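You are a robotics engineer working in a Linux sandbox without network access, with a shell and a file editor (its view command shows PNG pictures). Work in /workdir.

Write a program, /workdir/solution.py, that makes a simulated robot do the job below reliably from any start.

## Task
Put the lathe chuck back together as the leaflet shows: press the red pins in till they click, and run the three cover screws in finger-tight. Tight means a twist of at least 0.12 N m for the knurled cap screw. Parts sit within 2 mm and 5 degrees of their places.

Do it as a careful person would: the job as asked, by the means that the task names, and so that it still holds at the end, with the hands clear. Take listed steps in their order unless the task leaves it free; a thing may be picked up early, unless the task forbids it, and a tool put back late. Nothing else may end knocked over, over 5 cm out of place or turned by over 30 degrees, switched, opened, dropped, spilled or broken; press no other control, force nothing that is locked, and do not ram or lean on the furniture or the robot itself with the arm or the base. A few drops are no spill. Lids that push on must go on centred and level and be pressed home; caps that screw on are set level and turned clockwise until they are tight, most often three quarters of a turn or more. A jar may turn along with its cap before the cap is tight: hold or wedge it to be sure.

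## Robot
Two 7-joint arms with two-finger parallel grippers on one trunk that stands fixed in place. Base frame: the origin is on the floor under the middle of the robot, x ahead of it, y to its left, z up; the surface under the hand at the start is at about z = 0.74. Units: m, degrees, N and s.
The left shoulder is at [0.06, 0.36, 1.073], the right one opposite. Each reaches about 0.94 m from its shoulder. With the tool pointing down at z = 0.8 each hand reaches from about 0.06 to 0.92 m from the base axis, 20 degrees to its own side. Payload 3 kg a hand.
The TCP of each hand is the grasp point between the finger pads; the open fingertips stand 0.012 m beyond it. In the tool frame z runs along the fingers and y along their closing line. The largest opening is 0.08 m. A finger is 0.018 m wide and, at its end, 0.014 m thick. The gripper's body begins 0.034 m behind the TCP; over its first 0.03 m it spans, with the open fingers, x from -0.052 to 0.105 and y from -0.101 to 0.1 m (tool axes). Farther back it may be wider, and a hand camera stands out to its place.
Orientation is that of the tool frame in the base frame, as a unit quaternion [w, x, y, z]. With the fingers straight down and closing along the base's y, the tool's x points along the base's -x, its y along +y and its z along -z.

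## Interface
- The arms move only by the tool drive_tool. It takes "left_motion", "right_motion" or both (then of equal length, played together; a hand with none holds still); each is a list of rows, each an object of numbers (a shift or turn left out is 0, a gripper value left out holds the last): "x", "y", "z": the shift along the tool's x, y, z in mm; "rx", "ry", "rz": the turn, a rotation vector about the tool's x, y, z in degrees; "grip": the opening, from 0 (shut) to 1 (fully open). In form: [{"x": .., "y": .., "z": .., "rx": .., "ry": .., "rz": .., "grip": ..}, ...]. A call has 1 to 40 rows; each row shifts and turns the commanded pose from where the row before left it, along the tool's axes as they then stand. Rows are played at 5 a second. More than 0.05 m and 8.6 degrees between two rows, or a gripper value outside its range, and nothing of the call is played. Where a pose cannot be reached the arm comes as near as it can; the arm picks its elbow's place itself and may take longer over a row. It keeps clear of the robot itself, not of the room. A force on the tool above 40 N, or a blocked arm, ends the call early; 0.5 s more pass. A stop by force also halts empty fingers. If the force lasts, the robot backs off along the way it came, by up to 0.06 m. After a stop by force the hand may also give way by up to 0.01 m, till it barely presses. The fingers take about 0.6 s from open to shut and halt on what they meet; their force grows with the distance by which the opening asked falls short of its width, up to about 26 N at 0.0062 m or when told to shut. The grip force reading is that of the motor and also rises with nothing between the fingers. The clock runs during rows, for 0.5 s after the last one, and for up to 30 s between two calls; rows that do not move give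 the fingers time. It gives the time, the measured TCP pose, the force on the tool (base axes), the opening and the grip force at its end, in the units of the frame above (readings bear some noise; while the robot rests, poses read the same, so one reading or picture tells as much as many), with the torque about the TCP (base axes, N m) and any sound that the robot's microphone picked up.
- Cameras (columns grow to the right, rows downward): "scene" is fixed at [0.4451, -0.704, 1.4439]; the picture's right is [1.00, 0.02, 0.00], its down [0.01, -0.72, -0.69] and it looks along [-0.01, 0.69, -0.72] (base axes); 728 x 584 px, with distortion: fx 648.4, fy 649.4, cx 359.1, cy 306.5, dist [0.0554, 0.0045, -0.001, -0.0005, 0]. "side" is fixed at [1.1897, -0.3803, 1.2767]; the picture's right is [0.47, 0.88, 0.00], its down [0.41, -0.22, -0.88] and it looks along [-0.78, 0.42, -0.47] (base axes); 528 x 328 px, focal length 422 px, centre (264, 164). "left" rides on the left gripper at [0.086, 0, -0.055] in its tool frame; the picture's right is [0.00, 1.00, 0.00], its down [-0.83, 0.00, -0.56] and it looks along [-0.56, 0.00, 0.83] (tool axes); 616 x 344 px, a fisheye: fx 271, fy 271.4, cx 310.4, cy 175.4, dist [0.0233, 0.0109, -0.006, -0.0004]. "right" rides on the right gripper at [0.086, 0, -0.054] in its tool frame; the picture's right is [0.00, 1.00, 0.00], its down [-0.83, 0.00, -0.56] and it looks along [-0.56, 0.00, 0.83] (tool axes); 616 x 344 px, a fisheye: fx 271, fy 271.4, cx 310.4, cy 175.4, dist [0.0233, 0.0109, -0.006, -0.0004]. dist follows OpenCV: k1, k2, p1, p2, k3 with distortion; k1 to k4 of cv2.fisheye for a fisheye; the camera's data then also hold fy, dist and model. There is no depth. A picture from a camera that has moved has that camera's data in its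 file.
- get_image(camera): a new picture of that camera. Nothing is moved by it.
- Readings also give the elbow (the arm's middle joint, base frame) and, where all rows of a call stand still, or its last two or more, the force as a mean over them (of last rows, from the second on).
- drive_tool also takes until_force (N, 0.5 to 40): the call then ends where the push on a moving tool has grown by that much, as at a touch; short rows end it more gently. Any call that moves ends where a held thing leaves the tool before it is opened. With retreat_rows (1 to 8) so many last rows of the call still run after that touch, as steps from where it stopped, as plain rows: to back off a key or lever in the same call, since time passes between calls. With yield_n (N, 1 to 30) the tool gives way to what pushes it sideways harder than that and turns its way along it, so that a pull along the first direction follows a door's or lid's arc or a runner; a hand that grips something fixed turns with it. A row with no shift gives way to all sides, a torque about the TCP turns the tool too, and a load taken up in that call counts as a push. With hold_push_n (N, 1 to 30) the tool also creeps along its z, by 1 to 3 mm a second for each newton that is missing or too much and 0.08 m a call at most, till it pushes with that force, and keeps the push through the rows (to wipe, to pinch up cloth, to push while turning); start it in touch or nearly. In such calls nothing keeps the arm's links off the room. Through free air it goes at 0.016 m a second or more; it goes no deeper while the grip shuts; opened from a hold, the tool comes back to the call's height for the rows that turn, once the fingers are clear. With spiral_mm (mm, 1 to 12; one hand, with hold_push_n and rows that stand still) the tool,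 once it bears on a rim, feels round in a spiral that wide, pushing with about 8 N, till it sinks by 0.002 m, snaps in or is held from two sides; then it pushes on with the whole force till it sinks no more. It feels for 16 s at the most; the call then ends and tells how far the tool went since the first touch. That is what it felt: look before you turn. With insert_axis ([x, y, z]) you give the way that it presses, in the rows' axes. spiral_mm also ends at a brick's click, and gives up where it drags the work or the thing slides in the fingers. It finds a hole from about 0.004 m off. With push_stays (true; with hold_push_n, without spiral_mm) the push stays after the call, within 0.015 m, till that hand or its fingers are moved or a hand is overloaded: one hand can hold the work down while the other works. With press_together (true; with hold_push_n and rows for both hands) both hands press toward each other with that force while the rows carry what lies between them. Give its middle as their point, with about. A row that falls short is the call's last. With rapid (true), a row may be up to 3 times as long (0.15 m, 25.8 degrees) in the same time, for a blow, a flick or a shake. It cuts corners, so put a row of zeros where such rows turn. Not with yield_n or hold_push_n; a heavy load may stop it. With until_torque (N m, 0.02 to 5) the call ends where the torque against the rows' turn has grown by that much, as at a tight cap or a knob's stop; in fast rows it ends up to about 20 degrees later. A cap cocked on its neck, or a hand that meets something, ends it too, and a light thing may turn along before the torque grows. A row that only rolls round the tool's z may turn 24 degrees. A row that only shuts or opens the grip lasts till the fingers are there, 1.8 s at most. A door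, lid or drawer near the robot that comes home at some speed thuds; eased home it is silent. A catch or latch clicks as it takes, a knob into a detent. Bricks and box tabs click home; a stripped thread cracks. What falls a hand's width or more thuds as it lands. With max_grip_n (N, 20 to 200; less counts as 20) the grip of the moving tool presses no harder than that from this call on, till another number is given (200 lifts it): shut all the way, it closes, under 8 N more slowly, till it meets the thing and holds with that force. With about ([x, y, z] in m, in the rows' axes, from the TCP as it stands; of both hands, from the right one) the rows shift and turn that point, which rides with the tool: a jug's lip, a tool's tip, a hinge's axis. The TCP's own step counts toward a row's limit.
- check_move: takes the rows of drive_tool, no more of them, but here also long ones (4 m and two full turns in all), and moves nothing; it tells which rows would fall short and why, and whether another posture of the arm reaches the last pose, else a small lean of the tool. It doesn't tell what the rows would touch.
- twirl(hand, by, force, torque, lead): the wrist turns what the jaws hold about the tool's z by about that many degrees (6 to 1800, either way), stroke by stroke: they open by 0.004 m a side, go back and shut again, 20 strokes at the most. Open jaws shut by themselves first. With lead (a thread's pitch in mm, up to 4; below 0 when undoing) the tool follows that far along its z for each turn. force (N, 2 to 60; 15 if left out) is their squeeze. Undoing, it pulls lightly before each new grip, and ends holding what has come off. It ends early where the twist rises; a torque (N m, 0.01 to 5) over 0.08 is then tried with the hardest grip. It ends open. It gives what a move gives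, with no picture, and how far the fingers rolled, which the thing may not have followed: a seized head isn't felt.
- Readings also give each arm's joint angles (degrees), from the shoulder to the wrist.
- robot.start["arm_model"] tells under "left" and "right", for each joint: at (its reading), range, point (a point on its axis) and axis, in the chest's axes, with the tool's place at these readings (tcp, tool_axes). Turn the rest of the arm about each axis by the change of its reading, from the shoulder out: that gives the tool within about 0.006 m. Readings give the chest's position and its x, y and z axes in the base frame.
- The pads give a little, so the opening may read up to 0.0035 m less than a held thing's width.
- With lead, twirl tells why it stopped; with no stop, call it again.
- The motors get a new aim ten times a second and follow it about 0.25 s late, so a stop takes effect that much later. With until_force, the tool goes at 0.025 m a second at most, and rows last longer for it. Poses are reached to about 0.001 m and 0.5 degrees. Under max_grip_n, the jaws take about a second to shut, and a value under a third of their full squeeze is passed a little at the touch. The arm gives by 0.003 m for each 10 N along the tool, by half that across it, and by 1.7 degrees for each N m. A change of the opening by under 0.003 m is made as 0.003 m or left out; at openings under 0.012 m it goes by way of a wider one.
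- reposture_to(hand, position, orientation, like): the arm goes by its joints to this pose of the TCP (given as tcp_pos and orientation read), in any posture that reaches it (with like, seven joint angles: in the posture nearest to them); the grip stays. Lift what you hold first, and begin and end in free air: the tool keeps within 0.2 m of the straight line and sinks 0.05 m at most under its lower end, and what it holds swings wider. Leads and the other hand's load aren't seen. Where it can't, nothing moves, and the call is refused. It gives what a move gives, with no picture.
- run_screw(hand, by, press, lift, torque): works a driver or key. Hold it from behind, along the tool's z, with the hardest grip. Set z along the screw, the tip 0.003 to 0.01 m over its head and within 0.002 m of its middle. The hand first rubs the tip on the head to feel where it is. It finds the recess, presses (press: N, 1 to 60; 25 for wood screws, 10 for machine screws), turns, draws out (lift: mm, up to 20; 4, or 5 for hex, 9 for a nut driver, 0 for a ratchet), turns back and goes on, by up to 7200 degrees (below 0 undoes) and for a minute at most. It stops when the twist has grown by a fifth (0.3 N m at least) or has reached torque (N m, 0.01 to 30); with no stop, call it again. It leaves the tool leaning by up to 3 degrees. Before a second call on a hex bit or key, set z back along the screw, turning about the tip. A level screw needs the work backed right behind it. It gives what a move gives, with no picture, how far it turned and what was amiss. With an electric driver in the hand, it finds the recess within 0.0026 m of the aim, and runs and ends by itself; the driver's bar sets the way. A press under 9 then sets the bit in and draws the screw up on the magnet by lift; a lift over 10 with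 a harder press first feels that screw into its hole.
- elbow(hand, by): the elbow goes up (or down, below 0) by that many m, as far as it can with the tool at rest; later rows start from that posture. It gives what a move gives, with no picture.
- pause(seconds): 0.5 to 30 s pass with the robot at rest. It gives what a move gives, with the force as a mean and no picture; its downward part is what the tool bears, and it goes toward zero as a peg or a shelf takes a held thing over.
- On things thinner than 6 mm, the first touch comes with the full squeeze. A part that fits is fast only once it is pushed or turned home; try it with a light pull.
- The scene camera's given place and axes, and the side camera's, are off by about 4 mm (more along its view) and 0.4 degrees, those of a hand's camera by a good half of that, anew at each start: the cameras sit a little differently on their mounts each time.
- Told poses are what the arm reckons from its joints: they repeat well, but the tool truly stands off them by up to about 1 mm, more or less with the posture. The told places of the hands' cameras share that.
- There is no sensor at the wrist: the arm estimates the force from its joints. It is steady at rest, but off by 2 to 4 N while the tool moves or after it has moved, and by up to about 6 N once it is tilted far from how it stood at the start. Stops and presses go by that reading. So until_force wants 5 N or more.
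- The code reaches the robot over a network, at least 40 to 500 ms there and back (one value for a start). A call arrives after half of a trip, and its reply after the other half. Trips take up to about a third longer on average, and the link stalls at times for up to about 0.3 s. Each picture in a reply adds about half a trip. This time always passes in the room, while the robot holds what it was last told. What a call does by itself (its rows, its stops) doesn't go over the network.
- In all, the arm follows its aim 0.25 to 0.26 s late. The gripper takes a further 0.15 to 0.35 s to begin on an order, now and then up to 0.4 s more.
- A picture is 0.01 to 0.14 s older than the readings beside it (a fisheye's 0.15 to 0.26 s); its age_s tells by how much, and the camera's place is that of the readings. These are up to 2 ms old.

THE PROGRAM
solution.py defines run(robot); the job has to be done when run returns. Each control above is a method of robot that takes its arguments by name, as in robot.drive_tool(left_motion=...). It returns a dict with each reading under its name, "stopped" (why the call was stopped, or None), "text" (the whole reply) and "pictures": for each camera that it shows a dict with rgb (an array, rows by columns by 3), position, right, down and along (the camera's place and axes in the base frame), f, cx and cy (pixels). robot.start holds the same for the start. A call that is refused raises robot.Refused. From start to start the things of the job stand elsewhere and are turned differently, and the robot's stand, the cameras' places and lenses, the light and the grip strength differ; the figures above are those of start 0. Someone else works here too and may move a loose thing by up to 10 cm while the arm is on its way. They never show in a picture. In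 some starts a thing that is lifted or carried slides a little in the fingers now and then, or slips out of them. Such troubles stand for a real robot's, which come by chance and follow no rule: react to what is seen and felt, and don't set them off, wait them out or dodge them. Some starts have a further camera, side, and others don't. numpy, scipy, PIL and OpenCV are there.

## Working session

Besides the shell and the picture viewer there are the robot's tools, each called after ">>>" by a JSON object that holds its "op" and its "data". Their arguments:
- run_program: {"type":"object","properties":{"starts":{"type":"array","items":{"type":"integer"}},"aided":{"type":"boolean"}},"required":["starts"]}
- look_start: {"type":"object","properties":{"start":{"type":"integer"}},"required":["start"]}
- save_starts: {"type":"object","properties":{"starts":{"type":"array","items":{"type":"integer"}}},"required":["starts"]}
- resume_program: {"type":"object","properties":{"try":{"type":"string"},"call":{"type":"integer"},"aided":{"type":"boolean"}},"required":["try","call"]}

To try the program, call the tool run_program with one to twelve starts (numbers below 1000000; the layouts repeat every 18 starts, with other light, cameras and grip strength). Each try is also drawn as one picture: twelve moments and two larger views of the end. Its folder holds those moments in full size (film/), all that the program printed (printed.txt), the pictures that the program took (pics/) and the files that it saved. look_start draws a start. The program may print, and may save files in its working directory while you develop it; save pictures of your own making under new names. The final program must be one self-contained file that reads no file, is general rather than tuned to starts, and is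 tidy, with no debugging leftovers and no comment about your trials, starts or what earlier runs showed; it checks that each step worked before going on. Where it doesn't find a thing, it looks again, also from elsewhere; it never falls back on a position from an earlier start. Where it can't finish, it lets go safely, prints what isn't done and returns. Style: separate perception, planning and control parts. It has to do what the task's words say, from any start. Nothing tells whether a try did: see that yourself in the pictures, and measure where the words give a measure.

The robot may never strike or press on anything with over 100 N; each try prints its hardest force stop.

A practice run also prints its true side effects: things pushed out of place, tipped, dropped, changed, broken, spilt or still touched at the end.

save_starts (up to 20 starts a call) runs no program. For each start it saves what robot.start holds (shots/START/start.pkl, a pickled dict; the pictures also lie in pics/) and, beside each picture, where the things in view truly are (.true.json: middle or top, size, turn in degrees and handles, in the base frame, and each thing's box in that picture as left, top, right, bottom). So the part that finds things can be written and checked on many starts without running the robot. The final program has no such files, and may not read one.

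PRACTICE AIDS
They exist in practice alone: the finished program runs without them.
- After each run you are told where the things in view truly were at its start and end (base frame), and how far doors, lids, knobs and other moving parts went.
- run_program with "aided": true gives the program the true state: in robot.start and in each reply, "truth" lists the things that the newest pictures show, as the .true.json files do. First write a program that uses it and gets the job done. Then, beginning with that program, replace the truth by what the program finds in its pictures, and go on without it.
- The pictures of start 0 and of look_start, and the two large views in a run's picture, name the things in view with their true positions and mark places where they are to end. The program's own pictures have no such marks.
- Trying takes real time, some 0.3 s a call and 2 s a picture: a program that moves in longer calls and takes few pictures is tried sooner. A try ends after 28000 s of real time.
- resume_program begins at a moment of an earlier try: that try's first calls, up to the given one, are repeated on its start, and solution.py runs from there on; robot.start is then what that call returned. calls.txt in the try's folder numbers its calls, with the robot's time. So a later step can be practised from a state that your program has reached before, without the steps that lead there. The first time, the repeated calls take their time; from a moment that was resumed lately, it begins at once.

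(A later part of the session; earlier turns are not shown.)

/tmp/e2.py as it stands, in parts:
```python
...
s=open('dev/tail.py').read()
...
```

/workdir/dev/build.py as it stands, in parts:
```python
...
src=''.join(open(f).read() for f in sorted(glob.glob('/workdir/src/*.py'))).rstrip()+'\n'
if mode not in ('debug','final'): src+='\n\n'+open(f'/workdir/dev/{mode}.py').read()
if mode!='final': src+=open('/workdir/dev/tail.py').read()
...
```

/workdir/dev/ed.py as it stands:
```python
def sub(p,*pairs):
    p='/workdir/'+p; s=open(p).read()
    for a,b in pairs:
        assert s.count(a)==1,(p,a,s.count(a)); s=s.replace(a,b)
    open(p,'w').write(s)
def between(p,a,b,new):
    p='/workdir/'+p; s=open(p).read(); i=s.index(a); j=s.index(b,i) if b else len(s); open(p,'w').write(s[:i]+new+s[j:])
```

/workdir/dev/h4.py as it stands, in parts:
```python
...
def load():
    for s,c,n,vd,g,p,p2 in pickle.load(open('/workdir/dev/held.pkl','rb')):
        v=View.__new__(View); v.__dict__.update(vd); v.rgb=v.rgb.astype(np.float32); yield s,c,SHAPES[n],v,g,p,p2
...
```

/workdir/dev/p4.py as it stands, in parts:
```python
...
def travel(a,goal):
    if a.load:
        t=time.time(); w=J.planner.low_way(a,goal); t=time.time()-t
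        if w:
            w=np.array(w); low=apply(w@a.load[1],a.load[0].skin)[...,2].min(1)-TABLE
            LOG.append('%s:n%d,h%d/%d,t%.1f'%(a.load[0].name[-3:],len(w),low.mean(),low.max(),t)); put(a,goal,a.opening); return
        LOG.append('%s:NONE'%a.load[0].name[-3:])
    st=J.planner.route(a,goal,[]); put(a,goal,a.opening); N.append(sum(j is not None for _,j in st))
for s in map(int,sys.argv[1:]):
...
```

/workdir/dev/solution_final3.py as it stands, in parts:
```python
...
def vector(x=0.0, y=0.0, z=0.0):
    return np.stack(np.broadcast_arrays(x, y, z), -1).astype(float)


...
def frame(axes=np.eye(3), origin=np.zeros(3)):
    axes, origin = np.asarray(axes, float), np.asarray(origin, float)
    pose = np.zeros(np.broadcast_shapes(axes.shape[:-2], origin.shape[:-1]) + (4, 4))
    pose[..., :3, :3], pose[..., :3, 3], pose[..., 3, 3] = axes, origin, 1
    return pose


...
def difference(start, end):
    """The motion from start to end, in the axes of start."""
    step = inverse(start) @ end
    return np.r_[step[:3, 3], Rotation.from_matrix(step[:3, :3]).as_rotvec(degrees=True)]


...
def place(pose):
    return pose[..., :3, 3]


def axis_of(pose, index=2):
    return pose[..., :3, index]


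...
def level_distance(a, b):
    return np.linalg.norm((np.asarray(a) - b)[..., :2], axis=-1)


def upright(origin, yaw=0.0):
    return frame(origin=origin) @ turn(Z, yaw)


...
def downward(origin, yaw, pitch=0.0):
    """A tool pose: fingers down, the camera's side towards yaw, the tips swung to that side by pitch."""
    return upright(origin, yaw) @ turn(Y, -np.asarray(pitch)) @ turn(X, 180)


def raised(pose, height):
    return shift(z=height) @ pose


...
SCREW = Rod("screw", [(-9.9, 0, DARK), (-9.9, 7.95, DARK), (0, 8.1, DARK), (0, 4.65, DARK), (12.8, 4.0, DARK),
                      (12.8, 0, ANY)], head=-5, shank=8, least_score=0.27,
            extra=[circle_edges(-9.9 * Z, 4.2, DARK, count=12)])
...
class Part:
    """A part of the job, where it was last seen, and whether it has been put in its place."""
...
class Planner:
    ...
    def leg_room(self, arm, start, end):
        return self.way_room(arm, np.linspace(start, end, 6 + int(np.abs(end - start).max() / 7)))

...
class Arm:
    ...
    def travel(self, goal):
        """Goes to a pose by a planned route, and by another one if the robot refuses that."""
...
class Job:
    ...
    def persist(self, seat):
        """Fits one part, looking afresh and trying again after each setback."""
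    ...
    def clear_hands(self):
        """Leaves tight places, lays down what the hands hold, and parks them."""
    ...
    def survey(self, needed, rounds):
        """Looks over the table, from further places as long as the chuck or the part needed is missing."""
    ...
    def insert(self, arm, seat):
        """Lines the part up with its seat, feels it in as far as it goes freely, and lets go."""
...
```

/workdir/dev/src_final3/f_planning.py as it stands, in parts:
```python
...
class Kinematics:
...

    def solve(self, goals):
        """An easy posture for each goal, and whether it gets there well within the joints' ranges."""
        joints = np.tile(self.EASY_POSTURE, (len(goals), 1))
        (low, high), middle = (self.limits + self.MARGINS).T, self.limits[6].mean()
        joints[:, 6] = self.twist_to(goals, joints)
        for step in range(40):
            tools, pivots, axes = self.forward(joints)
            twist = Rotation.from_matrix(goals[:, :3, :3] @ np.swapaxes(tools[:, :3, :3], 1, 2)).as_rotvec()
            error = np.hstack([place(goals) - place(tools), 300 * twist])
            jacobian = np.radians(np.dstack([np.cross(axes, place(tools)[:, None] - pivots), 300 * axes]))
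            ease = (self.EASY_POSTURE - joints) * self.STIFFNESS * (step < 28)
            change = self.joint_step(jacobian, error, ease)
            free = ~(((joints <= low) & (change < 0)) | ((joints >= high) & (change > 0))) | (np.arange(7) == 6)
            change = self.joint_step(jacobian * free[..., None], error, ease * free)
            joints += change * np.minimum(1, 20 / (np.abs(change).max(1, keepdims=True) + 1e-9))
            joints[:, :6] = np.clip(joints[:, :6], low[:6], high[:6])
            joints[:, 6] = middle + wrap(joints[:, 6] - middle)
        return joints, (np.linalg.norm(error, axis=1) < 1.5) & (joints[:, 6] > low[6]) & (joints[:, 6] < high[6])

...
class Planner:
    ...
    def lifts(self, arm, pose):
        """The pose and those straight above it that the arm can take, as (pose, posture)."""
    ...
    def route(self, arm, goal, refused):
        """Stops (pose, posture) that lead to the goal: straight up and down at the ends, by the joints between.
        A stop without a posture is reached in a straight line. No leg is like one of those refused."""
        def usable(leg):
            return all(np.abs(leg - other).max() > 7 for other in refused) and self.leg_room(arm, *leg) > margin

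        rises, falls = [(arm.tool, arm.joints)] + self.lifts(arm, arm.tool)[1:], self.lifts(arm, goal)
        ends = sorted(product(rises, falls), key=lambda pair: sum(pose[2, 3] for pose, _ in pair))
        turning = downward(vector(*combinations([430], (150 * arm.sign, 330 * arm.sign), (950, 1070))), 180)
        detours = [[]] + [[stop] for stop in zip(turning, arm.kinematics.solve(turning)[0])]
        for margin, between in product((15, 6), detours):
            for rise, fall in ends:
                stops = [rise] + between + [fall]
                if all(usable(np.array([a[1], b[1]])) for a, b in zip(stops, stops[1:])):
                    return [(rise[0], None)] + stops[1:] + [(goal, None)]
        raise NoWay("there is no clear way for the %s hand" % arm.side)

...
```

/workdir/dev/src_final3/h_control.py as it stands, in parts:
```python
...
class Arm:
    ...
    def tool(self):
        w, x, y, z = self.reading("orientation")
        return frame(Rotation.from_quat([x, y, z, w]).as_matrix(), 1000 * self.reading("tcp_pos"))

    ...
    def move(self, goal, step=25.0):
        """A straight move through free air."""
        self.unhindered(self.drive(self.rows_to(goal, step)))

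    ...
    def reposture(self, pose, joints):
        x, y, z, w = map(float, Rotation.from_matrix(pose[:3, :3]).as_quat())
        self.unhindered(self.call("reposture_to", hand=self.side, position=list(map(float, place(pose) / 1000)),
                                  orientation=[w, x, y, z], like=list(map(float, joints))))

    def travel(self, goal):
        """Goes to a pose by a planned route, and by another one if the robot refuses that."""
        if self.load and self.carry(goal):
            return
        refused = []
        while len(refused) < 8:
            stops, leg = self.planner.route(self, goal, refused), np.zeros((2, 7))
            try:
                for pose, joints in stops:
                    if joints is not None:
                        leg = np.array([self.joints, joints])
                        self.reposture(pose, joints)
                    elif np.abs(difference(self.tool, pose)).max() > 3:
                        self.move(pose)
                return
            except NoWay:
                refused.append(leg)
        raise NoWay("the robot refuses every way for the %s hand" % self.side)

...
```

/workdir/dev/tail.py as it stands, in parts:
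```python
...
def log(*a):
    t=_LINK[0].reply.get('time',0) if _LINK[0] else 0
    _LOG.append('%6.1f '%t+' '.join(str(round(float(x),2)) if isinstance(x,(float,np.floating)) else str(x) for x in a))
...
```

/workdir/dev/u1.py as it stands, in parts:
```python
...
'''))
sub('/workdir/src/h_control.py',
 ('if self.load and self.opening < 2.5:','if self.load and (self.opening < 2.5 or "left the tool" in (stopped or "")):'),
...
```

```bash
cd /workdir && python - <<'E'
import sys; sys.path.insert(0,'/workdir/dev')
from ed import sub
sub('src/f_planning.py',
('''    def solve(self, goals):
        """An easy posture for each goal, and whether it gets there well within the joints' ranges."""
        joints = np.tile(self.EASY_POSTURE, (len(goals), 1))
''','''    def solve(self, goals, like=EASY_POSTURE):
        """A posture near this one for each goal, and whether it gets there well within the joints' ranges."""
        joints = np.tile(like, (len(goals), 1))
'''),
('ease = (self.EASY_POSTURE - joints) * self.STIFFNESS * (step < 28)','ease = (like - joints) * self.STIFFNESS * (step < 28)'),
('''        """Stops (pose, posture) that lead to the goal: straight up and down at the ends, by the joints between.
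        A stop without a posture is reached in a straight line. No leg is like one of those refused."""
''','''        """The pose to which the hand is to rise straight up, and the stops (pose, posture) through which it goes on
        by the joints; the last lies straight above the goal. No leg is like one of those refused."""
'''),
('''        rises, falls = [(arm.tool, arm.joints)] + self.lifts(arm, arm.tool)[1:], self.lifts(arm, goal)
        ends = sorted(product(rises, falls), key=lambda pair: sum(pose[2, 3] for pose, _ in pair))
''','''        above = np.array([pose for pose, _ in self.lifts(arm, arm.tool)])
        rises = list(zip(above, [arm.joints, *arm.kinematics.solve(above, like=arm.joints)[0][1:]]))
        ends = sorted(product(rises, self.lifts(arm, goal)), key=lambda pair: sum(pose[2, 3] for pose, _ in pair))
'''),
('return [(rise[0], None)] + stops[1:] + [(goal, None)]','return rise[0], stops[1:]'))
sub('src/h_control.py',
('''        """Goes to a pose by a planned route, and by another one if the robot refuses that."""
''','''        """Goes to a pose by a planned route, and by another one if the robot refuses that. The arm picks its own
        posture on a straight move, so the route is planned anew from the joints' readings once the hand has risen."""
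'''),
('''        while len(refused) < 8:
            stops, leg = self.planner.route(self, goal, refused), np.zeros((2, 7))
            try:
                for pose, joints in stops:
                    if joints is not None:
                        leg = np.array([self.joints, joints])
                        self.reposture(pose, joints)
                    elif np.abs(difference(self.tool, pose)).max() > 3:
                        self.move(pose)
                return
''','''        for _ in range(16):
            (rise, stops), leg = self.planner.route(self, goal, refused), np.zeros((2, 7))
            try:
                if rise[2, 3] > self.tool[2, 3] + 3:
                    self.move(rise)
                    continue
                for pose, joints in stops:
                    leg = np.array([self.joints, joints])
                    self.reposture(pose, joints)
                if np.abs(difference(self.tool, goal)).max() > 3:
                    self.move(goal)
                return
'''))
E
grep -n "\.route(" src/*.py; cat dev/build.py; ls dev/x_*; cat dev/x_foot2.py | head -40; grep -n "class Seat" -A28 src/g_grasps.py
```

```text
src/h_control.py:149:            (rise, stops), leg = self.planner.route(self, goal, refused), np.zeros((2, 7))
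import sys,glob
mode=sys.argv[1] if len(sys.argv)>1 else 'debug'
src=''.join(open(f).read() for f in sorted(glob.glob('/workdir/src/*.py'))).rstrip()+'\n'
if mode not in ('debug','final'): src+='\n\n'+open(f'/workdir/dev/{mode}.py').read()
if mode!='final': src+=open('/workdir/dev/tail.py').read()
compile(src,'solution.py','exec'); open('/workdir/solution.py','w').write(src); print(mode,src.count('\n'),'lines')
dev/x_cov.py
dev/x_drop.py
dev/x_drop2.py
dev/x_foot.py
dev/x_foot2.py
dev/x_roll.py
dev/x_tq.py
dev/x_tq2.py
# experiment: a pin and a screw are laid against the leaflet's foot, then looked for and fetched
def run(robot):
    J=Job(robot); J.survey(PIN,1); sc=J.scene; arm=J.right; spots={}
    for shape,y in ((PIN,-175),(SCREW,-125)):
        ghost=Part(shape,sc.leaflet@lying(vector(-96.5-shape.radius-1.5,y,shape.radius),90)@shift(z=-shape.middle))
        g=plan_grasp(J.planner,[arm],ghost,J.seats[-1]); held=inverse(g.tool)@ghost.pose
        for part in sorted(sc.loose(shape),key=lambda p:level_distance(p.centre,vector(600,-250))):
            J.inspect(arm,part); flat=lying(part.centre,yaw_of(part.pose,2))@shift(z=-shape.middle); tool=flat@inverse(held)
            if np.isfinite(approach_costs(J.planner,arm,tool[None],g.opening,[part]))[0]: break
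        else: print('no pick',shape.name); continue
        J.pick(Grasp(arm,tool,None,g.opening,False),part)
        arm.travel(raised(g.tool,25)); arm.way_out=[raised(g.tool,45)]; arm.feel(raised(g.tool,-.5),6); arm.release(arm.opening+8); arm.withdraw()
        spots[shape]=ghost.centre; print('laid',shape.name,ghost.centre.round()); sc.parts.append(ghost)
    for shape,seat in ((PIN,J.seats[5]),(SCREW,J.seats[-1])):
        if shape not in spots: continue
        for attempt in range(4):
            try:
                J.clear_hands(); J.survey(shape,1+attempt//2)
                print('seen',shape.name,[p.centre.round().tolist() for p in sc.loose(shape)])
                near=[p for p in sc.loose(shape) if level_distance(p.centre,spots[shape])<30]
                if not near: continue
                sc.easiest=lambda s:near[0]
                a=J.fetch(seat); print('FETCHED',shape.name); J.clear_hands(); break
            except Setback as e: print('setback',e)
    J.clear_hands()
13:class Seat:
14-    """A place in the chuck, at an angle round it, and the part that has been set into it."""
15-
16-    def __init__(self, shape, angle=0):
17-        self.shape, self.angle, self.part, self.arm, self.done = shape, angle, None, None, False
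18-
19-    def pose(self, chuck, short=0.0):
20-        """The part's pose when it is home, or short of that by so much."""
21-        if isinstance(self.shape, Disc):
22-            return chuck @ upright((self.shape.seat + short) * Z, self.angle)
23-        if self.shape is PINION:
24-            home = lying(PINION_HOME * heading(self.angle) - BORE_DEPTH * Z, self.angle + 180)
25-        else:
26-            home = lying(HOLE_CIRCLE * heading(self.angle) + (self.shape is SCREW) * EAR_TOP * Z, self.angle, -90)
27-        return chuck @ home @ shift(z=-short)
28-
29-    def fingertips(self, chuck, height, yaw):
30-        """The tool's pose with its fingertips this far over where the head of the pin or screw is to end."""
31-        return downward(place(self.pose(chuck, height)) + (FINGERTIP - self.shape.back) * Z, yaw)
32-
33-    def in_line(self, part, chuck):
34-        off = inverse(self.pose(chuck)) @ part.pose
35-        return level_distance(place(off), 0) < 2.5 and angle_between(axis_of(off), Z) < 8
36-
37-    def holds(self, part, chuck):
38-        """Whether the part is in this seat, if not yet home."""
39-        return self.in_line(part, chuck) and abs(difference(self.pose(chuck), part.pose)[2]) < self.let_go + 3
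40-
41-    @property
```

```bash
cd /workdir && cat >> dev/tail.py <<'E'
_rp=Arm.reposture
def _reposture(self,pose,joints):
    a=self.joints; room=self.planner.leg_room(self,a,joints); _rp(self,pose,joints)
    log('LEG room',room,'with true end',self.planner.leg_room(self,a,self.joints),'off like',np.abs(self.joints-joints).max())
Arm.reposture=_reposture
E
cat > dev/x_dip.py <<'E'
# experiment: from the drifted posture after the first screw, go to the same viewpoint; then finish the job
def run(robot):
    J=Job(robot); sc=J.scene; a=J.right; _LINK[0]=a.link
    sc.chuck=upright(vector(620,50,809.5)); sc.leaflet=upright(vector(906,-9,740),2); sc.block=upright(vector(660,-221,740),-2); sc.back_wall=1065
    for seat in J.seats:
        if seat.shape is not SCREW or level_distance(place(seat.pose(sc.chuck)),vector(560,50))<9:
            seat.part=Part(seat.shape,seat.pose(sc.chuck),True); seat.done=True; sc.parts.append(seat.part)
    J.left.parked=True
    a.move(raised(a.tool,-25)); print('joints',a.joints)
    t=downward(np.zeros(3),330,0); c=t@a.mount; goal=frame(origin=vector(700,-79,748)-140*axis_of(c)-place(c))@t
    a.travel(goal); print('arrived',place(a.tool))
    J.survey(SCREW,1)
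    for seat in J.seats:
        if not seat.done: J.persist(seat)
    J.clear_hands(); print([s.done for s in J.seats])
E
python - <<'E'
import pickle
st=pickle.load(open('/workdir/shots/6/start.pkl','rb')); print(list(st))
E
python dev/build.py x_dip
```

```text
['stopped', 'text', 'time', 'left_tcp_pos', 'left_orientation', 'left_force', 'left_ft_torque', 'left_width', 'left_grip_force', 'left_joint angles', 'left_elbow', 'right_tcp_pos', 'right_orientation', 'right_force', 'right_ft_torque', 'right_width', 'right_grip_force', 'right_joint angles', 'right_elbow', 'chest position', 'chest axes', 'pictures', 'arm_model']
x_dip 2251 lines
```

>>> {"op": "resume_program", "data": {"try": "041_start14406", "call": 474}}

```text
start 14406: the program ran to its end; ended at 4200 s after 1338 calls; force stops 0; side effects: none; picture: runs/044_start14406/film.png
truly, at the start (base frame, m): scroll gear middle [0.678, 0.209, 0.752], turned 56.0 degrees; thrust ring middle [0.487, 0.233, 0.744], turned -150.0 degrees; back cover middle [0.663, 0.407, 0.75], turned 126.0 degrees; pinion middle [0.618, -0.155, 0.761], turned -92.0 degrees; pinion middle [0.616, -0.22, 0.761], turned -92.0 degrees; pinion middle [0.614, -0.285, 0.761], turned -92.0 degrees; retaining pin middle [0.457, 0.046, 0.746], turned -94.0 degrees; knurled cap screw middle [0.741, 0.017, 0.748], turned -176.0 degrees; retaining pin middle [0.522, -0.179, 0.746], turned 140.0 degrees; knurled cap screw middle [0.879, -0.324, 0.748], turned 141.0 degrees; retaining pin middle [0.771, -0.073, 0.746], turned -10.0 degrees; knurled cap screw middle [0.7, -0.079, 0.748], turned 57.0 degrees; parts block middle [0.66, -0.221, 0.749], turned -92.0 degrees
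truly, at the end (base frame, m): back cover middle [0.624, 0.058, 0.817], turned 150.0 degrees; pinion middle [0.595, 0.093, 0.794], turned -150.0 degrees; pinion middle [0.595, 0.008, 0.794], turned -30.0 degrees; retaining pin middle [0.59, 0.102, 0.81], turned 83.0 degrees; knurled cap screw middle [0.56, 0.05, 0.813], turned -74.0 degrees; retaining pin middle [0.68, 0.05, 0.81], turned 146.0 degrees; knurled cap screw middle [0.534, 0.259, 0.747], turned -62.0 degrees; retaining pin middle [0.59, -0.002, 0.81], turned 86.0 degrees; knurled cap screw middle [0.482, -0.23, 0.747], turned -3.0 degrees
joints [ -12.3   55.6   61.9  101.5  -56.8   60.4 -144.5]
arrived [693.5 -74.9 809.7]
Setback with the screw: it stuck 9.9 mm short of its place.
Setback with the screw: it stuck 9.7 mm short of its place.
Setback with the screw: it stuck 9.8 mm short of its place.
Setback with the screw: it stuck 9.4 mm short of its place.
Setback with the screw: it is not where it was seen.
Setback with the screw: it stuck 9.9 mm short of its place.
Setback with the screw: it stuck 10.0 mm short of its place.
Setback with the screw: it stuck 9.3 mm short of its place.
Setback with the screw: it stuck 9.8 mm short of its place.
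Setback with the screw: it stuck 9.8 mm short of its place.
Setback with the screw: it stuck 9.9 mm short of its place.
Setback with the screw: it stuck 11.1 mm short of its place.
Setback with the screw: it stuck 10.6 mm short of its place.
Setback with the screw: it stuck 10.8 mm short of its place.
Setback with the screw: it stuck 11.0 mm short of its place.
Setback with the screw: it stuck 10.3 mm short of its place.
Setback with the screw: it stuck 10.7 mm short of its place.
Setback with the screw: it stuck 11.1 mm short of its place.
Setback with the screw: it stuck 10.8 mm short of its place.
Setback with the screw: it stuck 11.2 mm short of its place.
Setback with the screw: it stuck 10.7 mm short of its place.
Setback with the screw: it stuck 11.2 mm short of its place.
[True, True, True, True, True, True, True, True, True, False, True, False]
cpu 435 calls 1245 pics 174
```

```bash
cd /workdir && python dev/build.py final; head -14 runs/044_start14406/log.txt | cut -c1-220; grep LEG runs/044_start14406/log.txt | cut -c1-100
```

```text
final 2151 lines
 969.2  #1 r m2 [559.1  50.4 862.6] F [ 0.8 -2.6  1. ] w 79.9 j7 -144  
 971.5  #2 r m5 [559.5  49.7 943.5] F [ 1.9 -0.9  1. ] w 79.9 j7 -147  
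 973.4  #3 r m4 [559.9  49.7 992.6] F [ 2.4 -0.1  3.2] w 79.9 j7 -148  
 974.9  #4 r m3 [ 559.9   50.2 1017.9] F [2.1 0.1 2.8] w 79.9 j7 -149  
 977.9  #5 r J [694.3 -76.3 859.3] F [ 0.4 -0.2  1.1] w 79.9 [  16   40   10   92   -8   48 -121]  
 977.9 LEG room 19.25 with true end 22.2 off like 1.4
 979.2  #6 r m3 [693.5 -74.9 809.7] F [ 2.5 -1.8  1.7] w 79.9 j7 -120  
 983.5  #7 r J [ 481.8 -199.8 1064.5] F [ 1.5 -2.   1.3] w 79.9 [ 15  -5   3 122   6  81  16]  
 983.5 LEG room 38.25 with true end 38.25 off like 3.19
 986.6  #9 r J [ 721.8 -329.7 1064.5] F [ 1.6 -1.3  2.1] w 79.9 [  2  38   0  62   0 100   2]  
 986.6 LEG room 132.0 with true end 132.0 off like 1.17
 986.6 FIT0 pads pics [8, 10] at [ 85.61  -1.03 -58.27] axis [-0.56 -0.    0.83] score 0.7  
 990.8  #11 r J [ 399.8 -470.  1050. ] F [ 2.4 -1.7  3. ] w 79.9 [ -8 -33  -9 154  -6  60 -13]  
 990.8 LEG room 121.9 with true end 122.11 off like 0.86
 977.9 LEG room 19.25 with true end 22.2 off like 1.4
 983.5 LEG room 38.25 with true end 38.25 off like 3.19
 986.6 LEG room 132.0 with true end 132.0 off like 1.17
 990.8 LEG room 121.9 with true end 122.11 off like 0.86
 995.4 LEG room 122.08 with true end 122.08 off like 3.79
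 999.3 LEG room 132.0 with true end 132.0 off like 1.55
1005.8 LEG room 46.78 with true end 45.66 off like 0.76
1009.5 LEG room 45.66 with true end 45.63 off like 2.96
1013.6 LEG room 46.39 with true end 46.39 off like 0.28
1017.6 LEG room 54.63 with true end 54.77 off like 0.21
1022.1 LEG room 54.39 with true end 54.77 off like 0.56
1024.8 LEG room 29.45 with true end 29.89 off like 1.41
1030.7 LEG room 22.68 with true end 22.81 off like 0.18
1040.7 LEG room 21.74 with true end 21.94 off like 0.72
1065.8 LEG room 29.51 with true end 29.47 off like 0.9
1069.5 LEG room 46.39 with true end 45.91 off like 0.67
1075.5 LEG room 30.42 with true end 30.53 off like 1.45
1098.0 LEG room 34.23 with true end 33.58 off like 1.45
1116.9 LEG room 21.4 with true end 21.54 off like 0.26
1170.0 LEG room 30.85 with true end 30.85 off like 0.08
1174.4 LEG room 40.46 with true end 40.74 off like 1.41
1178.0 LEG room 40.46 with true end 40.61 off like 1.76
1189.3 LEG room 30.18 with true end 30.89 off like 1.28
1210.5 LEG room 30.37 with true end 30.37 off like 0.21
1214.2 LEG room 38.89 with true end 38.88 off like 2.38
1220.7 LEG room 30.5 with true end 30.57 off like 0.31
1241.6 LEG room 32.49 with true end 32.59 off like 1.75
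1259.7 LEG room 16.07 with true end 15.95 off like 0.19
1330.8 LEG room 30.29 with true end 30.29 off like 0.26
1335.0 LEG room 46.7 with true end 46.8 off like 1.22
1338.6 LEG room 46.8 with true end 46.8 off like 3.55
1349.1 LEG room 32.26 with true end 31.91 off like 0.37
1371.2 LEG room 29.37 with true end 29.37 off like 0.2
1374.8 LEG room 46.02 with true end 45.99 off like 1.57
1381.9 LEG room 30.5 with true end 30.37 off like 0.5
1401.1 LEG room 34.24 with true end 33.83 off like 0.86
1419.1 LEG room 29.54 with true end 29.6 off like 0.37
1472.5 LEG room 30.21 with true end 30.21 off like 0.28
1476.8 LEG room 40.34 with true end 39.56 off like 2.09
1480.4 LEG room 39.56 with true end 39.56 off like 1.36
1490.9 LEG room 30.33 with true end 30.41 off like 1.05
1513.8 LEG room 29.72 with true end 29.88 off like 0.25
1517.4 LEG room 38.55 with true end 39.24 off like 1.23
1524.7 LEG room 30.48 with true end 30.76 off like 2.03
1546.2 LEG room 33.44 with true end 33.69 off like 2.77
1563.8 LEG room 6.39 with true end 6.33 off like 0.35
1634.6 LEG room 28.49 with true end 28.49 off like 0.76
1638.6 LEG room 48.53 with true end 48.69 off like 0.39
1642.2 LEG room 48.53 with true end 48.69 off like 2.52
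1647.6 LEG room 48.76 with true end 48.76 off like 0.16
1652.0 LEG room 121.75 with true end 121.75 off like 2.93
1655.8 LEG room 132.0 with true end 132.0 off like 0.82
1659.8 LEG room 122.05 with true end 121.71 off like 0.38
1662.5 LEG room 122.45 with true end 122.45 off like 3.72
1666.4 LEG room 132.0 with true end 132.0 off like 1.38
1671.8 LEG room 132.0 with true end 132.0 off like 3.22
1675.8 LEG room 132.0 with true end 132.0 off like 2.26
1678.3 LEG room 121.9 with true end 121.64 off like 0.49
1682.5 LEG room 122.03 with true end 122.03 off like 1.11
1686.3 LEG room 132.0 with true end 132.0 off like 0.89
1693.5 LEG room 122.05 with true end 121.2 off like 0.56
1696.2 LEG room 44.67 with true end 45.01 off like 2.05
1699.8 LEG room 44.67 with true end 44.67 off like 1.29
1711.2 LEG room 26.56 with true end 27.21 off like 2.85
1738.0 LEG room 19.06 with true end 19.21 off like 0.36
1743.0 LEG room 46.37 with true end 46.37 off like 3.16
1756.7 LEG room 30.35 with true end 30.02 off like 0.83
1784.1 LEG room 21.81 with true end 22.55 off like 1.71
1787.8 LEG room 44.75 with true end 44.75 off like 1.27
1793.5 LEG room 30.4 with true end 30.43 off like 1.1
1813.5 LEG room 34.72 with true end 34.79 off like 2.6
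1831.3 LEG room 27.01 with true end 27.04 off like 0.29
1884.7 LEG room 30.19 with true end 30.19 off like 0.18
1889.0 LEG room 40.76 with true end 40.91 off like 1.47
1892.6 LEG room 40.76 with true end 40.57 off like 0.85
1903.3 LEG room 30.03 with true end 30.15 off like 0.71
1926.8 LEG room 29.52 with true end 29.49 off like 0.43
1930.4 LEG room 37.87 with true end 37.87 off like 1.83
1938.1 LEG room 30.52 with true end 30.46 off like 2.26
1959.9 LEG room 32.74 with true end 32.36 off like 7.74
1981.2 LEG room 7.29 with true end 7.76 off like 0.28
2050.7 LEG room 29.78 with true end 29.78 off like 0.86
2054.8 LEG room 47.54 with true end 47.79 off like 0.2
2058.4 LEG room 47.54 with true end 47.79 off like 3.4
2069.1 LEG room 32.3 with true end 32.54 off like 0.18
2091.9 LEG room 30.01 with true end 30.01 off like 0.64
2095.6 LEG room 45.53 with true end 45.4 off like 0.41
2102.8 LEG room 30.58 with true end 31.16 off like 0.29
2122.9 LEG room 32.62 with true end 32.87 off like 0.36
2141.0 LEG room 27.25 with true end 27.41 off like 0.37
2194.3 LEG room 29.97 with true end 29.97 off like 0.26
2198.7 LEG room 40.72 with true end 40.64 off like 1.12
2202.3 LEG room 40.64 with true end 40.4 off like 0.94
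2207.9 LEG room 30.58 with true end 30.58 off like 1.41
2227.9 LEG room 33.47 with true end 33.79 off like 5.11
2245.1 LEG room 15.66 with true end 15.6 off like 0.19
2315.2 LEG room 29.32 with true end 29.32 off like 0.66
2320.8 LEG room 30.52 with true end 30.72 off like 2.83
2325.4 LEG room 16.34 with true end 16.3 off like 0.43
2336.1 LEG room 15.64 with true end 15.69 off like 3.06
2361.0 LEG room 22.41 with true end 22.41 off like 0.77
2364.7 LEG room 38.5 with true end 38.53 off like 3.4
2373.3 LEG room 30.48 with true end 30.68 off like 1.64
2395.0 LEG room 32.22 with true end 31.82 off like 1.62
2413.1 LEG room 23.28 with true end 23.34 off like 0.16
2466.9 LEG room 30.3 with true end 30.3 off like 0.12
2471.1 LEG room 40.49 with true end 40.74 off like 0.82
2474.8 LEG room 40.49 with true end 40.62 off like 1.76
2487.6 LEG room 30.13 with true end 29.53 off like 0.32
2508.7 LEG room 30.01 with true end 30.01 off like 0.6
2512.4 LEG room 38.72 with true end 38.6 off like 1.28
2519.3 LEG room 30.5 with true end 31.08 off like 1.42
2540.0 LEG room 32.86 with true end 33.64 off like 0.89
2558.6 LEG room 20.05 with true end 20.09 off like 0.38
2634.2 LEG room 30.84 with true end 30.84 off like 0.46
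2639.5 LEG room 46.54 with true end 46.04 off like 0.5
2643.3 LEG room 46.04 with true end 46.04 off like 1.1
2657.6 LEG room 30.08 with true end 30.66 off like 0.2
2679.4 LEG room 29.65 with true end 29.65 off like 0.43
2683.0 LEG room 36.37 with true end 36.42 off like 0.29
2690.1 LEG room 30.55 with true end 31.17 off like 2.32
2712.2 LEG room 33.21 with true end 33.26 off like 1.08
2732.9 LEG room 20.89 with true end 21.03 off like 0.47
2794.2 LEG room 31.07 with true end 31.07 off like 0.32
2798.6 LEG room 40.67 with true end 40.26 off like 1.63
2802.3 LEG room 40.26 with true end 40.26 off like 1.22
2813.7 LEG room 30.93 with true end 30.71 off like 2.73
2834.6 LEG room 30.69 with true end 30.69 off like 0.66
2838.2 LEG room 37.61 with true end 37.6 off like 1.18
2844.4 LEG room 30.4 with true end 30.21 off like 1.51
2865.0 LEG room 32.69 with true end 33.86 off like 2.15
2883.2 LEG room 16.68 with true end 16.49 off like 0.38
2949.3 LEG room 30.24 with true end 30.24 off like 0.46
2953.8 LEG room 46.94 with true end 45.73 off like 0.48
2957.5 LEG room 45.73 with true end 45.73 off like 1.19
2970.6 LEG room 30.29 with true end 30.06 off like 1.19
2992.7 LEG room 29.66 with true end 29.66 off like 0.76
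2996.3 LEG room 36.69 with true end 36.42 off like 0.44
3003.6 LEG room 30.4 with true end 30.62 off like 0.97
3025.9 LEG room 34.22 with true end 34.46 off like 0.93
3044.1 LEG room 21.58 with true end 21.54 off like 0.27
3104.9 LEG room 29.8 with true end 29.8 off like 0.28
3109.5 LEG room 40.74 with true end 41.49 off like 0.97
3113.1 LEG room 40.74 with true end 40.48 off like 1.08
3124.8 LEG room 30.17 with true end 30.41 off like 1.28
3147.6 LEG room 28.95 with true end 28.95 off like 0.34
3151.3 LEG room 38.31 with true end 37.93 off like 1.63
3159.0 LEG room 30.48 with true end 31.16 off like 0.77
3181.3 LEG room 33.1 with true end 33.53 off like 5.24
3201.6 LEG room 16.08 with true end 16.12 off like 0.34
3204.9 LEG room 23.47 with true end 23.5 off like 0.18
3209.8 LEG room 30.6 with true end 30.56 off like 2.79
3264.7 LEG room 29.4 with true end 29.4 off like 0.19
3269.5 LEG room 47.77 with true end 47.83 off like 1.29
3273.2 LEG room 47.77 with true end 47.71 off like 1.09
3279.3 LEG room 30.52 with true end 31.18 off like 0.39
3300.8 LEG room 33.13 with true end 32.7 off like 1.23
3318.8 LEG room 30.78 with true end 30.7 off like 0.14
3379.7 LEG room 29.53 with true end 29.53 off like 0.22
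3384.0 LEG room 40.57 with true end 39.39 off like 1.77
3387.6 LEG room 39.39 with true end 39.39 off like 0.68
3399.2 LEG room 30.0 with true end 29.93 off like 1.24
3420.7 LEG room 29.84 with true end 29.83 off like 0.23
3424.4 LEG room 37.75 with true end 37.43 off like 1.66
3432.3 LEG room 30.54 with true end 30.58 off like 2.13
3454.2 LEG room 32.5 with true end 32.86 off like 7.79
3474.3 LEG room 6.08 with true end 6.03 off like 0.31
3541.8 LEG room 30.28 with true end 30.28 off like 0.57
3546.5 LEG room 47.58 with true end 47.73 off like 0.3
3550.2 LEG room 47.58 with true end 47.69 off like 2.15
3556.3 LEG room 30.55 with true end 29.65 off like 0.44
3576.5 LEG room 33.44 with true end 32.62 off like 1.8
3594.9 LEG room 31.99 with true end 32.12 off like 0.46
3656.3 LEG room 29.41 with true end 29.41 off like 0.56
3660.8 LEG room 41.34 with true end 40.25 off like 0.98
3664.5 LEG room 40.25 with true end 40.25 off like 1.01
3676.0 LEG room 31.16 with true end 31.75 off like 0.88
3696.0 LEG room 29.28 with true end 29.28 off like 0.51
3699.6 LEG room 37.73 with true end 37.73 off like 2.23
3706.3 LEG room 30.59 with true end 30.29 off like 1.68
3726.7 LEG room 33.26 with true end 33.74 off like 2.14
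3745.0 LEG room 16.94 with true end 17.09 off like 0.27
3811.8 LEG room 30.8 with true end 30.8 off like 0.56
3816.2 LEG room 47.99 with true end 48.13 off like 1.57
3819.8 LEG room 47.99 with true end 48.13 off like 2.24
3824.9 LEG room 30.5 with true end 30.18 off like 0.91
3842.9 LEG room 33.38 with true end 33.47 off like 1.02
3861.0 LEG room 37.69 with true end 37.56 off like 0.46
3922.1 LEG room 29.24 with true end 29.24 off like 0.28
3926.6 LEG room 41.14 with true end 41.48 off like 1.75
3930.2 LEG room 41.14 with true end 41.04 off like 2.0
3941.3 LEG room 30.05 with true end 30.22 off like 0.26
3964.5 LEG room 29.33 with true end 29.33 off like 0.38
3968.2 LEG room 37.52 with true end 37.52 off like 2.49
3975.8 LEG room 30.53 with true end 30.27 off like 1.79
3997.3 LEG room 33.21 with true end 33.2 off like 8.53
4016.6 LEG room 6.46 with true end 6.31 off like 0.19
4083.9 LEG room 28.87 with true end 28.87 off like 0.36
4088.4 LEG room 47.92 with true end 48.5 off like 0.83
4092.1 LEG room 47.92 with true end 47.67 off like 0.7
4098.9 LEG room 30.53 with true end 30.51 off like 1.88
4119.8 LEG room 33.51 with true end 33.79 off like 1.67
4138.6 LEG room 27.38 with true end 26.93 off like 0.27
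4199.8 LEG room 30.22 with true end 30.22 off like 0.32
```

```bash
cd /workdir; grep -n "FIT.* chuck" runs/044_start14406/log.txt | cut -c1-220 | head; python - <<'E'
import pickle,numpy as np
R=pickle.load(open('/workdir/runs/044_start14406/rec.pkl','rb'))
for f in R['fits']:
    if 'chuck' in f['shape']: p=f['pose']; print(f['fn'],p[:3,3].round(1),'yaw %.1f'%np.degrees(np.arctan2(p[1,0],p[0,0])),'score %.2f'%f['score'])
E
n=$(grep -n "SETBACK it stuck" runs/044_start14406/log.txt | head -1 | cut -d: -f1); sed -n "$((n-8)),${n}p" runs/044_start14406/log.txt | cut -c1-170;  n=$(grep -n "LEG room 6.39" runs/044_start14406/log.txt | head -1 | cut -d: -f1); sed -n "$((n-5)),$((n+3))p" runs/044_start14406/log.txt | cut -c1-170
```

```text
27:1009.5 FIT4 chuck pics [18, 20] at [620.04  50.81 810.65] axis [0. 0. 1.] score 0.24  
34:1022.1 FIT5 chuck pics [23, 25] at [619.74  50.49 809.8 ] axis [0. 0. 1.] score 0.26  
best_fit [620.   50.8 810.7] yaw 59.5 score 0.24
best_fit [619.7  50.5 809.8] yaw 60.3 score 0.26
1126.2  #71 l m2 [590.4 102.7 849. ] F [-1.8  1.   4.3] w 14.9 j7 63  
1127.4  #72 l m2 [590.6 102.6 849. ] F [-3.1  1.6  8.4] w 14.9 j7 64  
1128.5  #73 l m2 [590.7 102.6 848.9] F [-1.7  0.4  9.9] w 14.9 j7 63  
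1129.9  #74 l m7 [590.7 103.4 848.5] F [-0.3 -0.2  0.2] w 14.9 j7 63 _force=8 STOP3
1131.2  #75 l m7 [590.5 103.3 848.5] F [-0.3 -0.8 -0.1] w 14.9 j7 63 _force=8 STOP3
1148.6  #76 l m4 [590.4 103.1 846.5] F [-1.9 -4.4  8.8] w 14.8 j7 64 push_n=10 ral_mm=4 the left tool went since the first touch: [-0.0002, 0.0001, -0.0018]
1149.9  #77 l m6 [590.9 104.8 846.4] F [ 0.4  0.4 -0.4] w 14.8 j7 63 _force=8 STOP3
1151.3  #78 l m6 [590.2 105.4 846.5] F [-0.3 -0.1  0.1] w 14.8 j7 63 _force=8 STOP3
1151.3 SETBACK it stuck 9.9 mm short of its place
1553.5  #243 r g [507.7 169.4 823.4] F [ 2.4 -0.5  0.9] w 15.3 j7 62  
1554.6  #244 l g [515.6 190.  810. ] F [ 1.8 -1.7 -0.2] w 21.4 j7 -108  
1556.3  #245 l m5 [527.4 223.5 845.6] F [ 2.8 -2.5 -1.5] w 21.4 j7 -108  
1559.1  #246 l m3 [527.2 222.7 895.1] F [ 2.5 -2.4 -0.7] w 21.4 j7 -107  
1563.8  #247 l J [ 399.7  469.9 1099.5] F [-0.3 -0.1  0.6] w 21.4 [ -6 -36 -10 148  -6  68 -12]  
1563.8 LEG room 6.39 with true end 6.33 off like 0.35
1565.2  #248 l m3 [ 400.   469.8 1050.3] F [-1.  -1.2  0.6] w 21.4 j7 -11  
1565.2 CARRY screw to [589.15 102.12 852.9 ] n 41 z [824 847 852 839 824 824 828 852 858 863 853] cpu 3.54
1577.8  #249 r m40 [586.1  98.6 866.3] F [ 1.5 -0.1  2.7] w 15.1 j7 -140  
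```

```bash
cd /workdir && sed -i 's/st=J.planner.route(a,goal,\[\]); put(a,goal,a.opening); N.append(sum(j is not None for _,j in st))/st=J.planner.route(a,goal,[])[1]; put(a,goal,a.opening); N.append(len(st))/' dev/p4.py && (cd dev; (timeout 400 python p4.py 6 | head -1 | cut -c1-250) & (timeout 400 python p4.py 16 | head -1 | cut -c1-250); wait); python dev/build.py final; awk 'length>120' solution.py | wc -l; python -m pyflakes solution.py 2>&1 | head; diff dev/solution_final3.py solution.py; head -30 solution.py; cp solution.py dev/solution_final4.py; rm -rf dev/src_final4; cp -r src dev/src_final4
```

```text
6 l l r r r r?v0rz810 r?v0rz810 !lz850 l !l12v0lz810s240 rz810s240 r?22v0rz810s240 t97 
16 !r l r r r r?18v0rz850 !lz810 r?34v27rz810 l rv0rz850s240 r?34v0rz810s240 rz850s240 t120 
final 2151 lines
0
python3.13: No module named pyflakes
1053,1055c1053,1055
<     def solve(self, goals):
<         """An easy posture for each goal, and whether it gets there well within the joints' ranges."""
<         joints = np.tile(self.EASY_POSTURE, (len(goals), 1))
---
>     def solve(self, goals, like=EASY_POSTURE):
>         """A posture near this one for each goal, and whether it gets there well within the joints' ranges."""
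>         joints = np.tile(like, (len(goals), 1))
1063c1063
<             ease = (self.EASY_POSTURE - joints) * self.STIFFNESS * (step < 28)
---
>             ease = (like - joints) * self.STIFFNESS * (step < 28)
1189,1190c1189,1190
<         """Stops (pose, posture) that lead to the goal: straight up and down at the ends, by the joints between.
<         A stop without a posture is reached in a straight line. No leg is like one of those refused."""
---
>         """The pose to which the hand is to rise straight up, and the stops (pose, posture) through which it goes on
>         by the joints; the last lies straight above the goal. No leg is like one of those refused."""
1194,1195c1194,1196
<         rises, falls = [(arm.tool, arm.joints)] + self.lifts(arm, arm.tool)[1:], self.lifts(arm, goal)
<         ends = sorted(product(rises, falls), key=lambda pair: sum(pose[2, 3] for pose, _ in pair))
---
>         above = np.array([pose for pose, _ in self.lifts(arm, arm.tool)])
>         rises = list(zip(above, [arm.joints, *arm.kinematics.solve(above, like=arm.joints)[0][1:]]))
>         ends = sorted(product(rises, self.lifts(arm, goal)), key=lambda pair: sum(pose[2, 3] for pose, _ in pair))
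1202c1203
<                     return [(rise[0], None)] + stops[1:] + [(goal, None)]
---
>                     return rise[0], stops[1:]
1666c1667,1668
<         """Goes to a pose by a planned route, and by another one if the robot refuses that."""
---
>         """Goes to a pose by a planned route, and by another one if the robot refuses that. The arm picks its own
>         posture on a straight move, so the route is planned anew from the joints' readings once the hand has risen."""
1670,1671c1672,1673
<         while len(refused) < 8:
<             stops, leg = self.planner.route(self, goal, refused), np.zeros((2, 7))
---
>         for _ in range(16):
>             (rise, stops), leg = self.planner.route(self, goal, refused), np.zeros((2, 7))
1672a1675,1677
>                 if rise[2, 3] > self.tool[2, 3] + 3:
>                     self.move(rise)
>                     continue
1674,1678c1679,1682
<                     if joints is not None:
<                         leg = np.array([self.joints, joints])
<                         self.reposture(pose, joints)
<                     elif np.abs(difference(self.tool, pose)).max() > 3:
<                         self.move(pose)
---
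>                     leg = np.array([self.joints, joints])
>                     self.reposture(pose, joints)
>                 if np.abs(difference(self.tool, goal)).max() > 3:
>                     self.move(goal)
"""Reassembles the lathe chuck: scroll gear, thrust ring, three pinions, three pins, cover, three screws.

Lengths are in mm and angles in degrees; poses are 4x4 matrices, and most helpers also take stacks of them.
The parts of this file: geometry, the known shapes, perception, planning, control, and the job itself.
"""
import copy
from collections import Counter, namedtuple
from contextlib import suppress
from itertools import product

import cv2
import numpy as np
from scipy.spatial import cKDTree
from scipy.spatial.transform import Rotation

# ======================================================================================================
# Geometry
# ======================================================================================================

X, Y, Z = np.eye(3)


def unit(v):
    return v / (np.linalg.norm(v, axis=-1, keepdims=True) + 1e-12)


def vector(x=0.0, y=0.0, z=0.0):
    return np.stack(np.broadcast_arrays(x, y, z), -1).astype(float)
```

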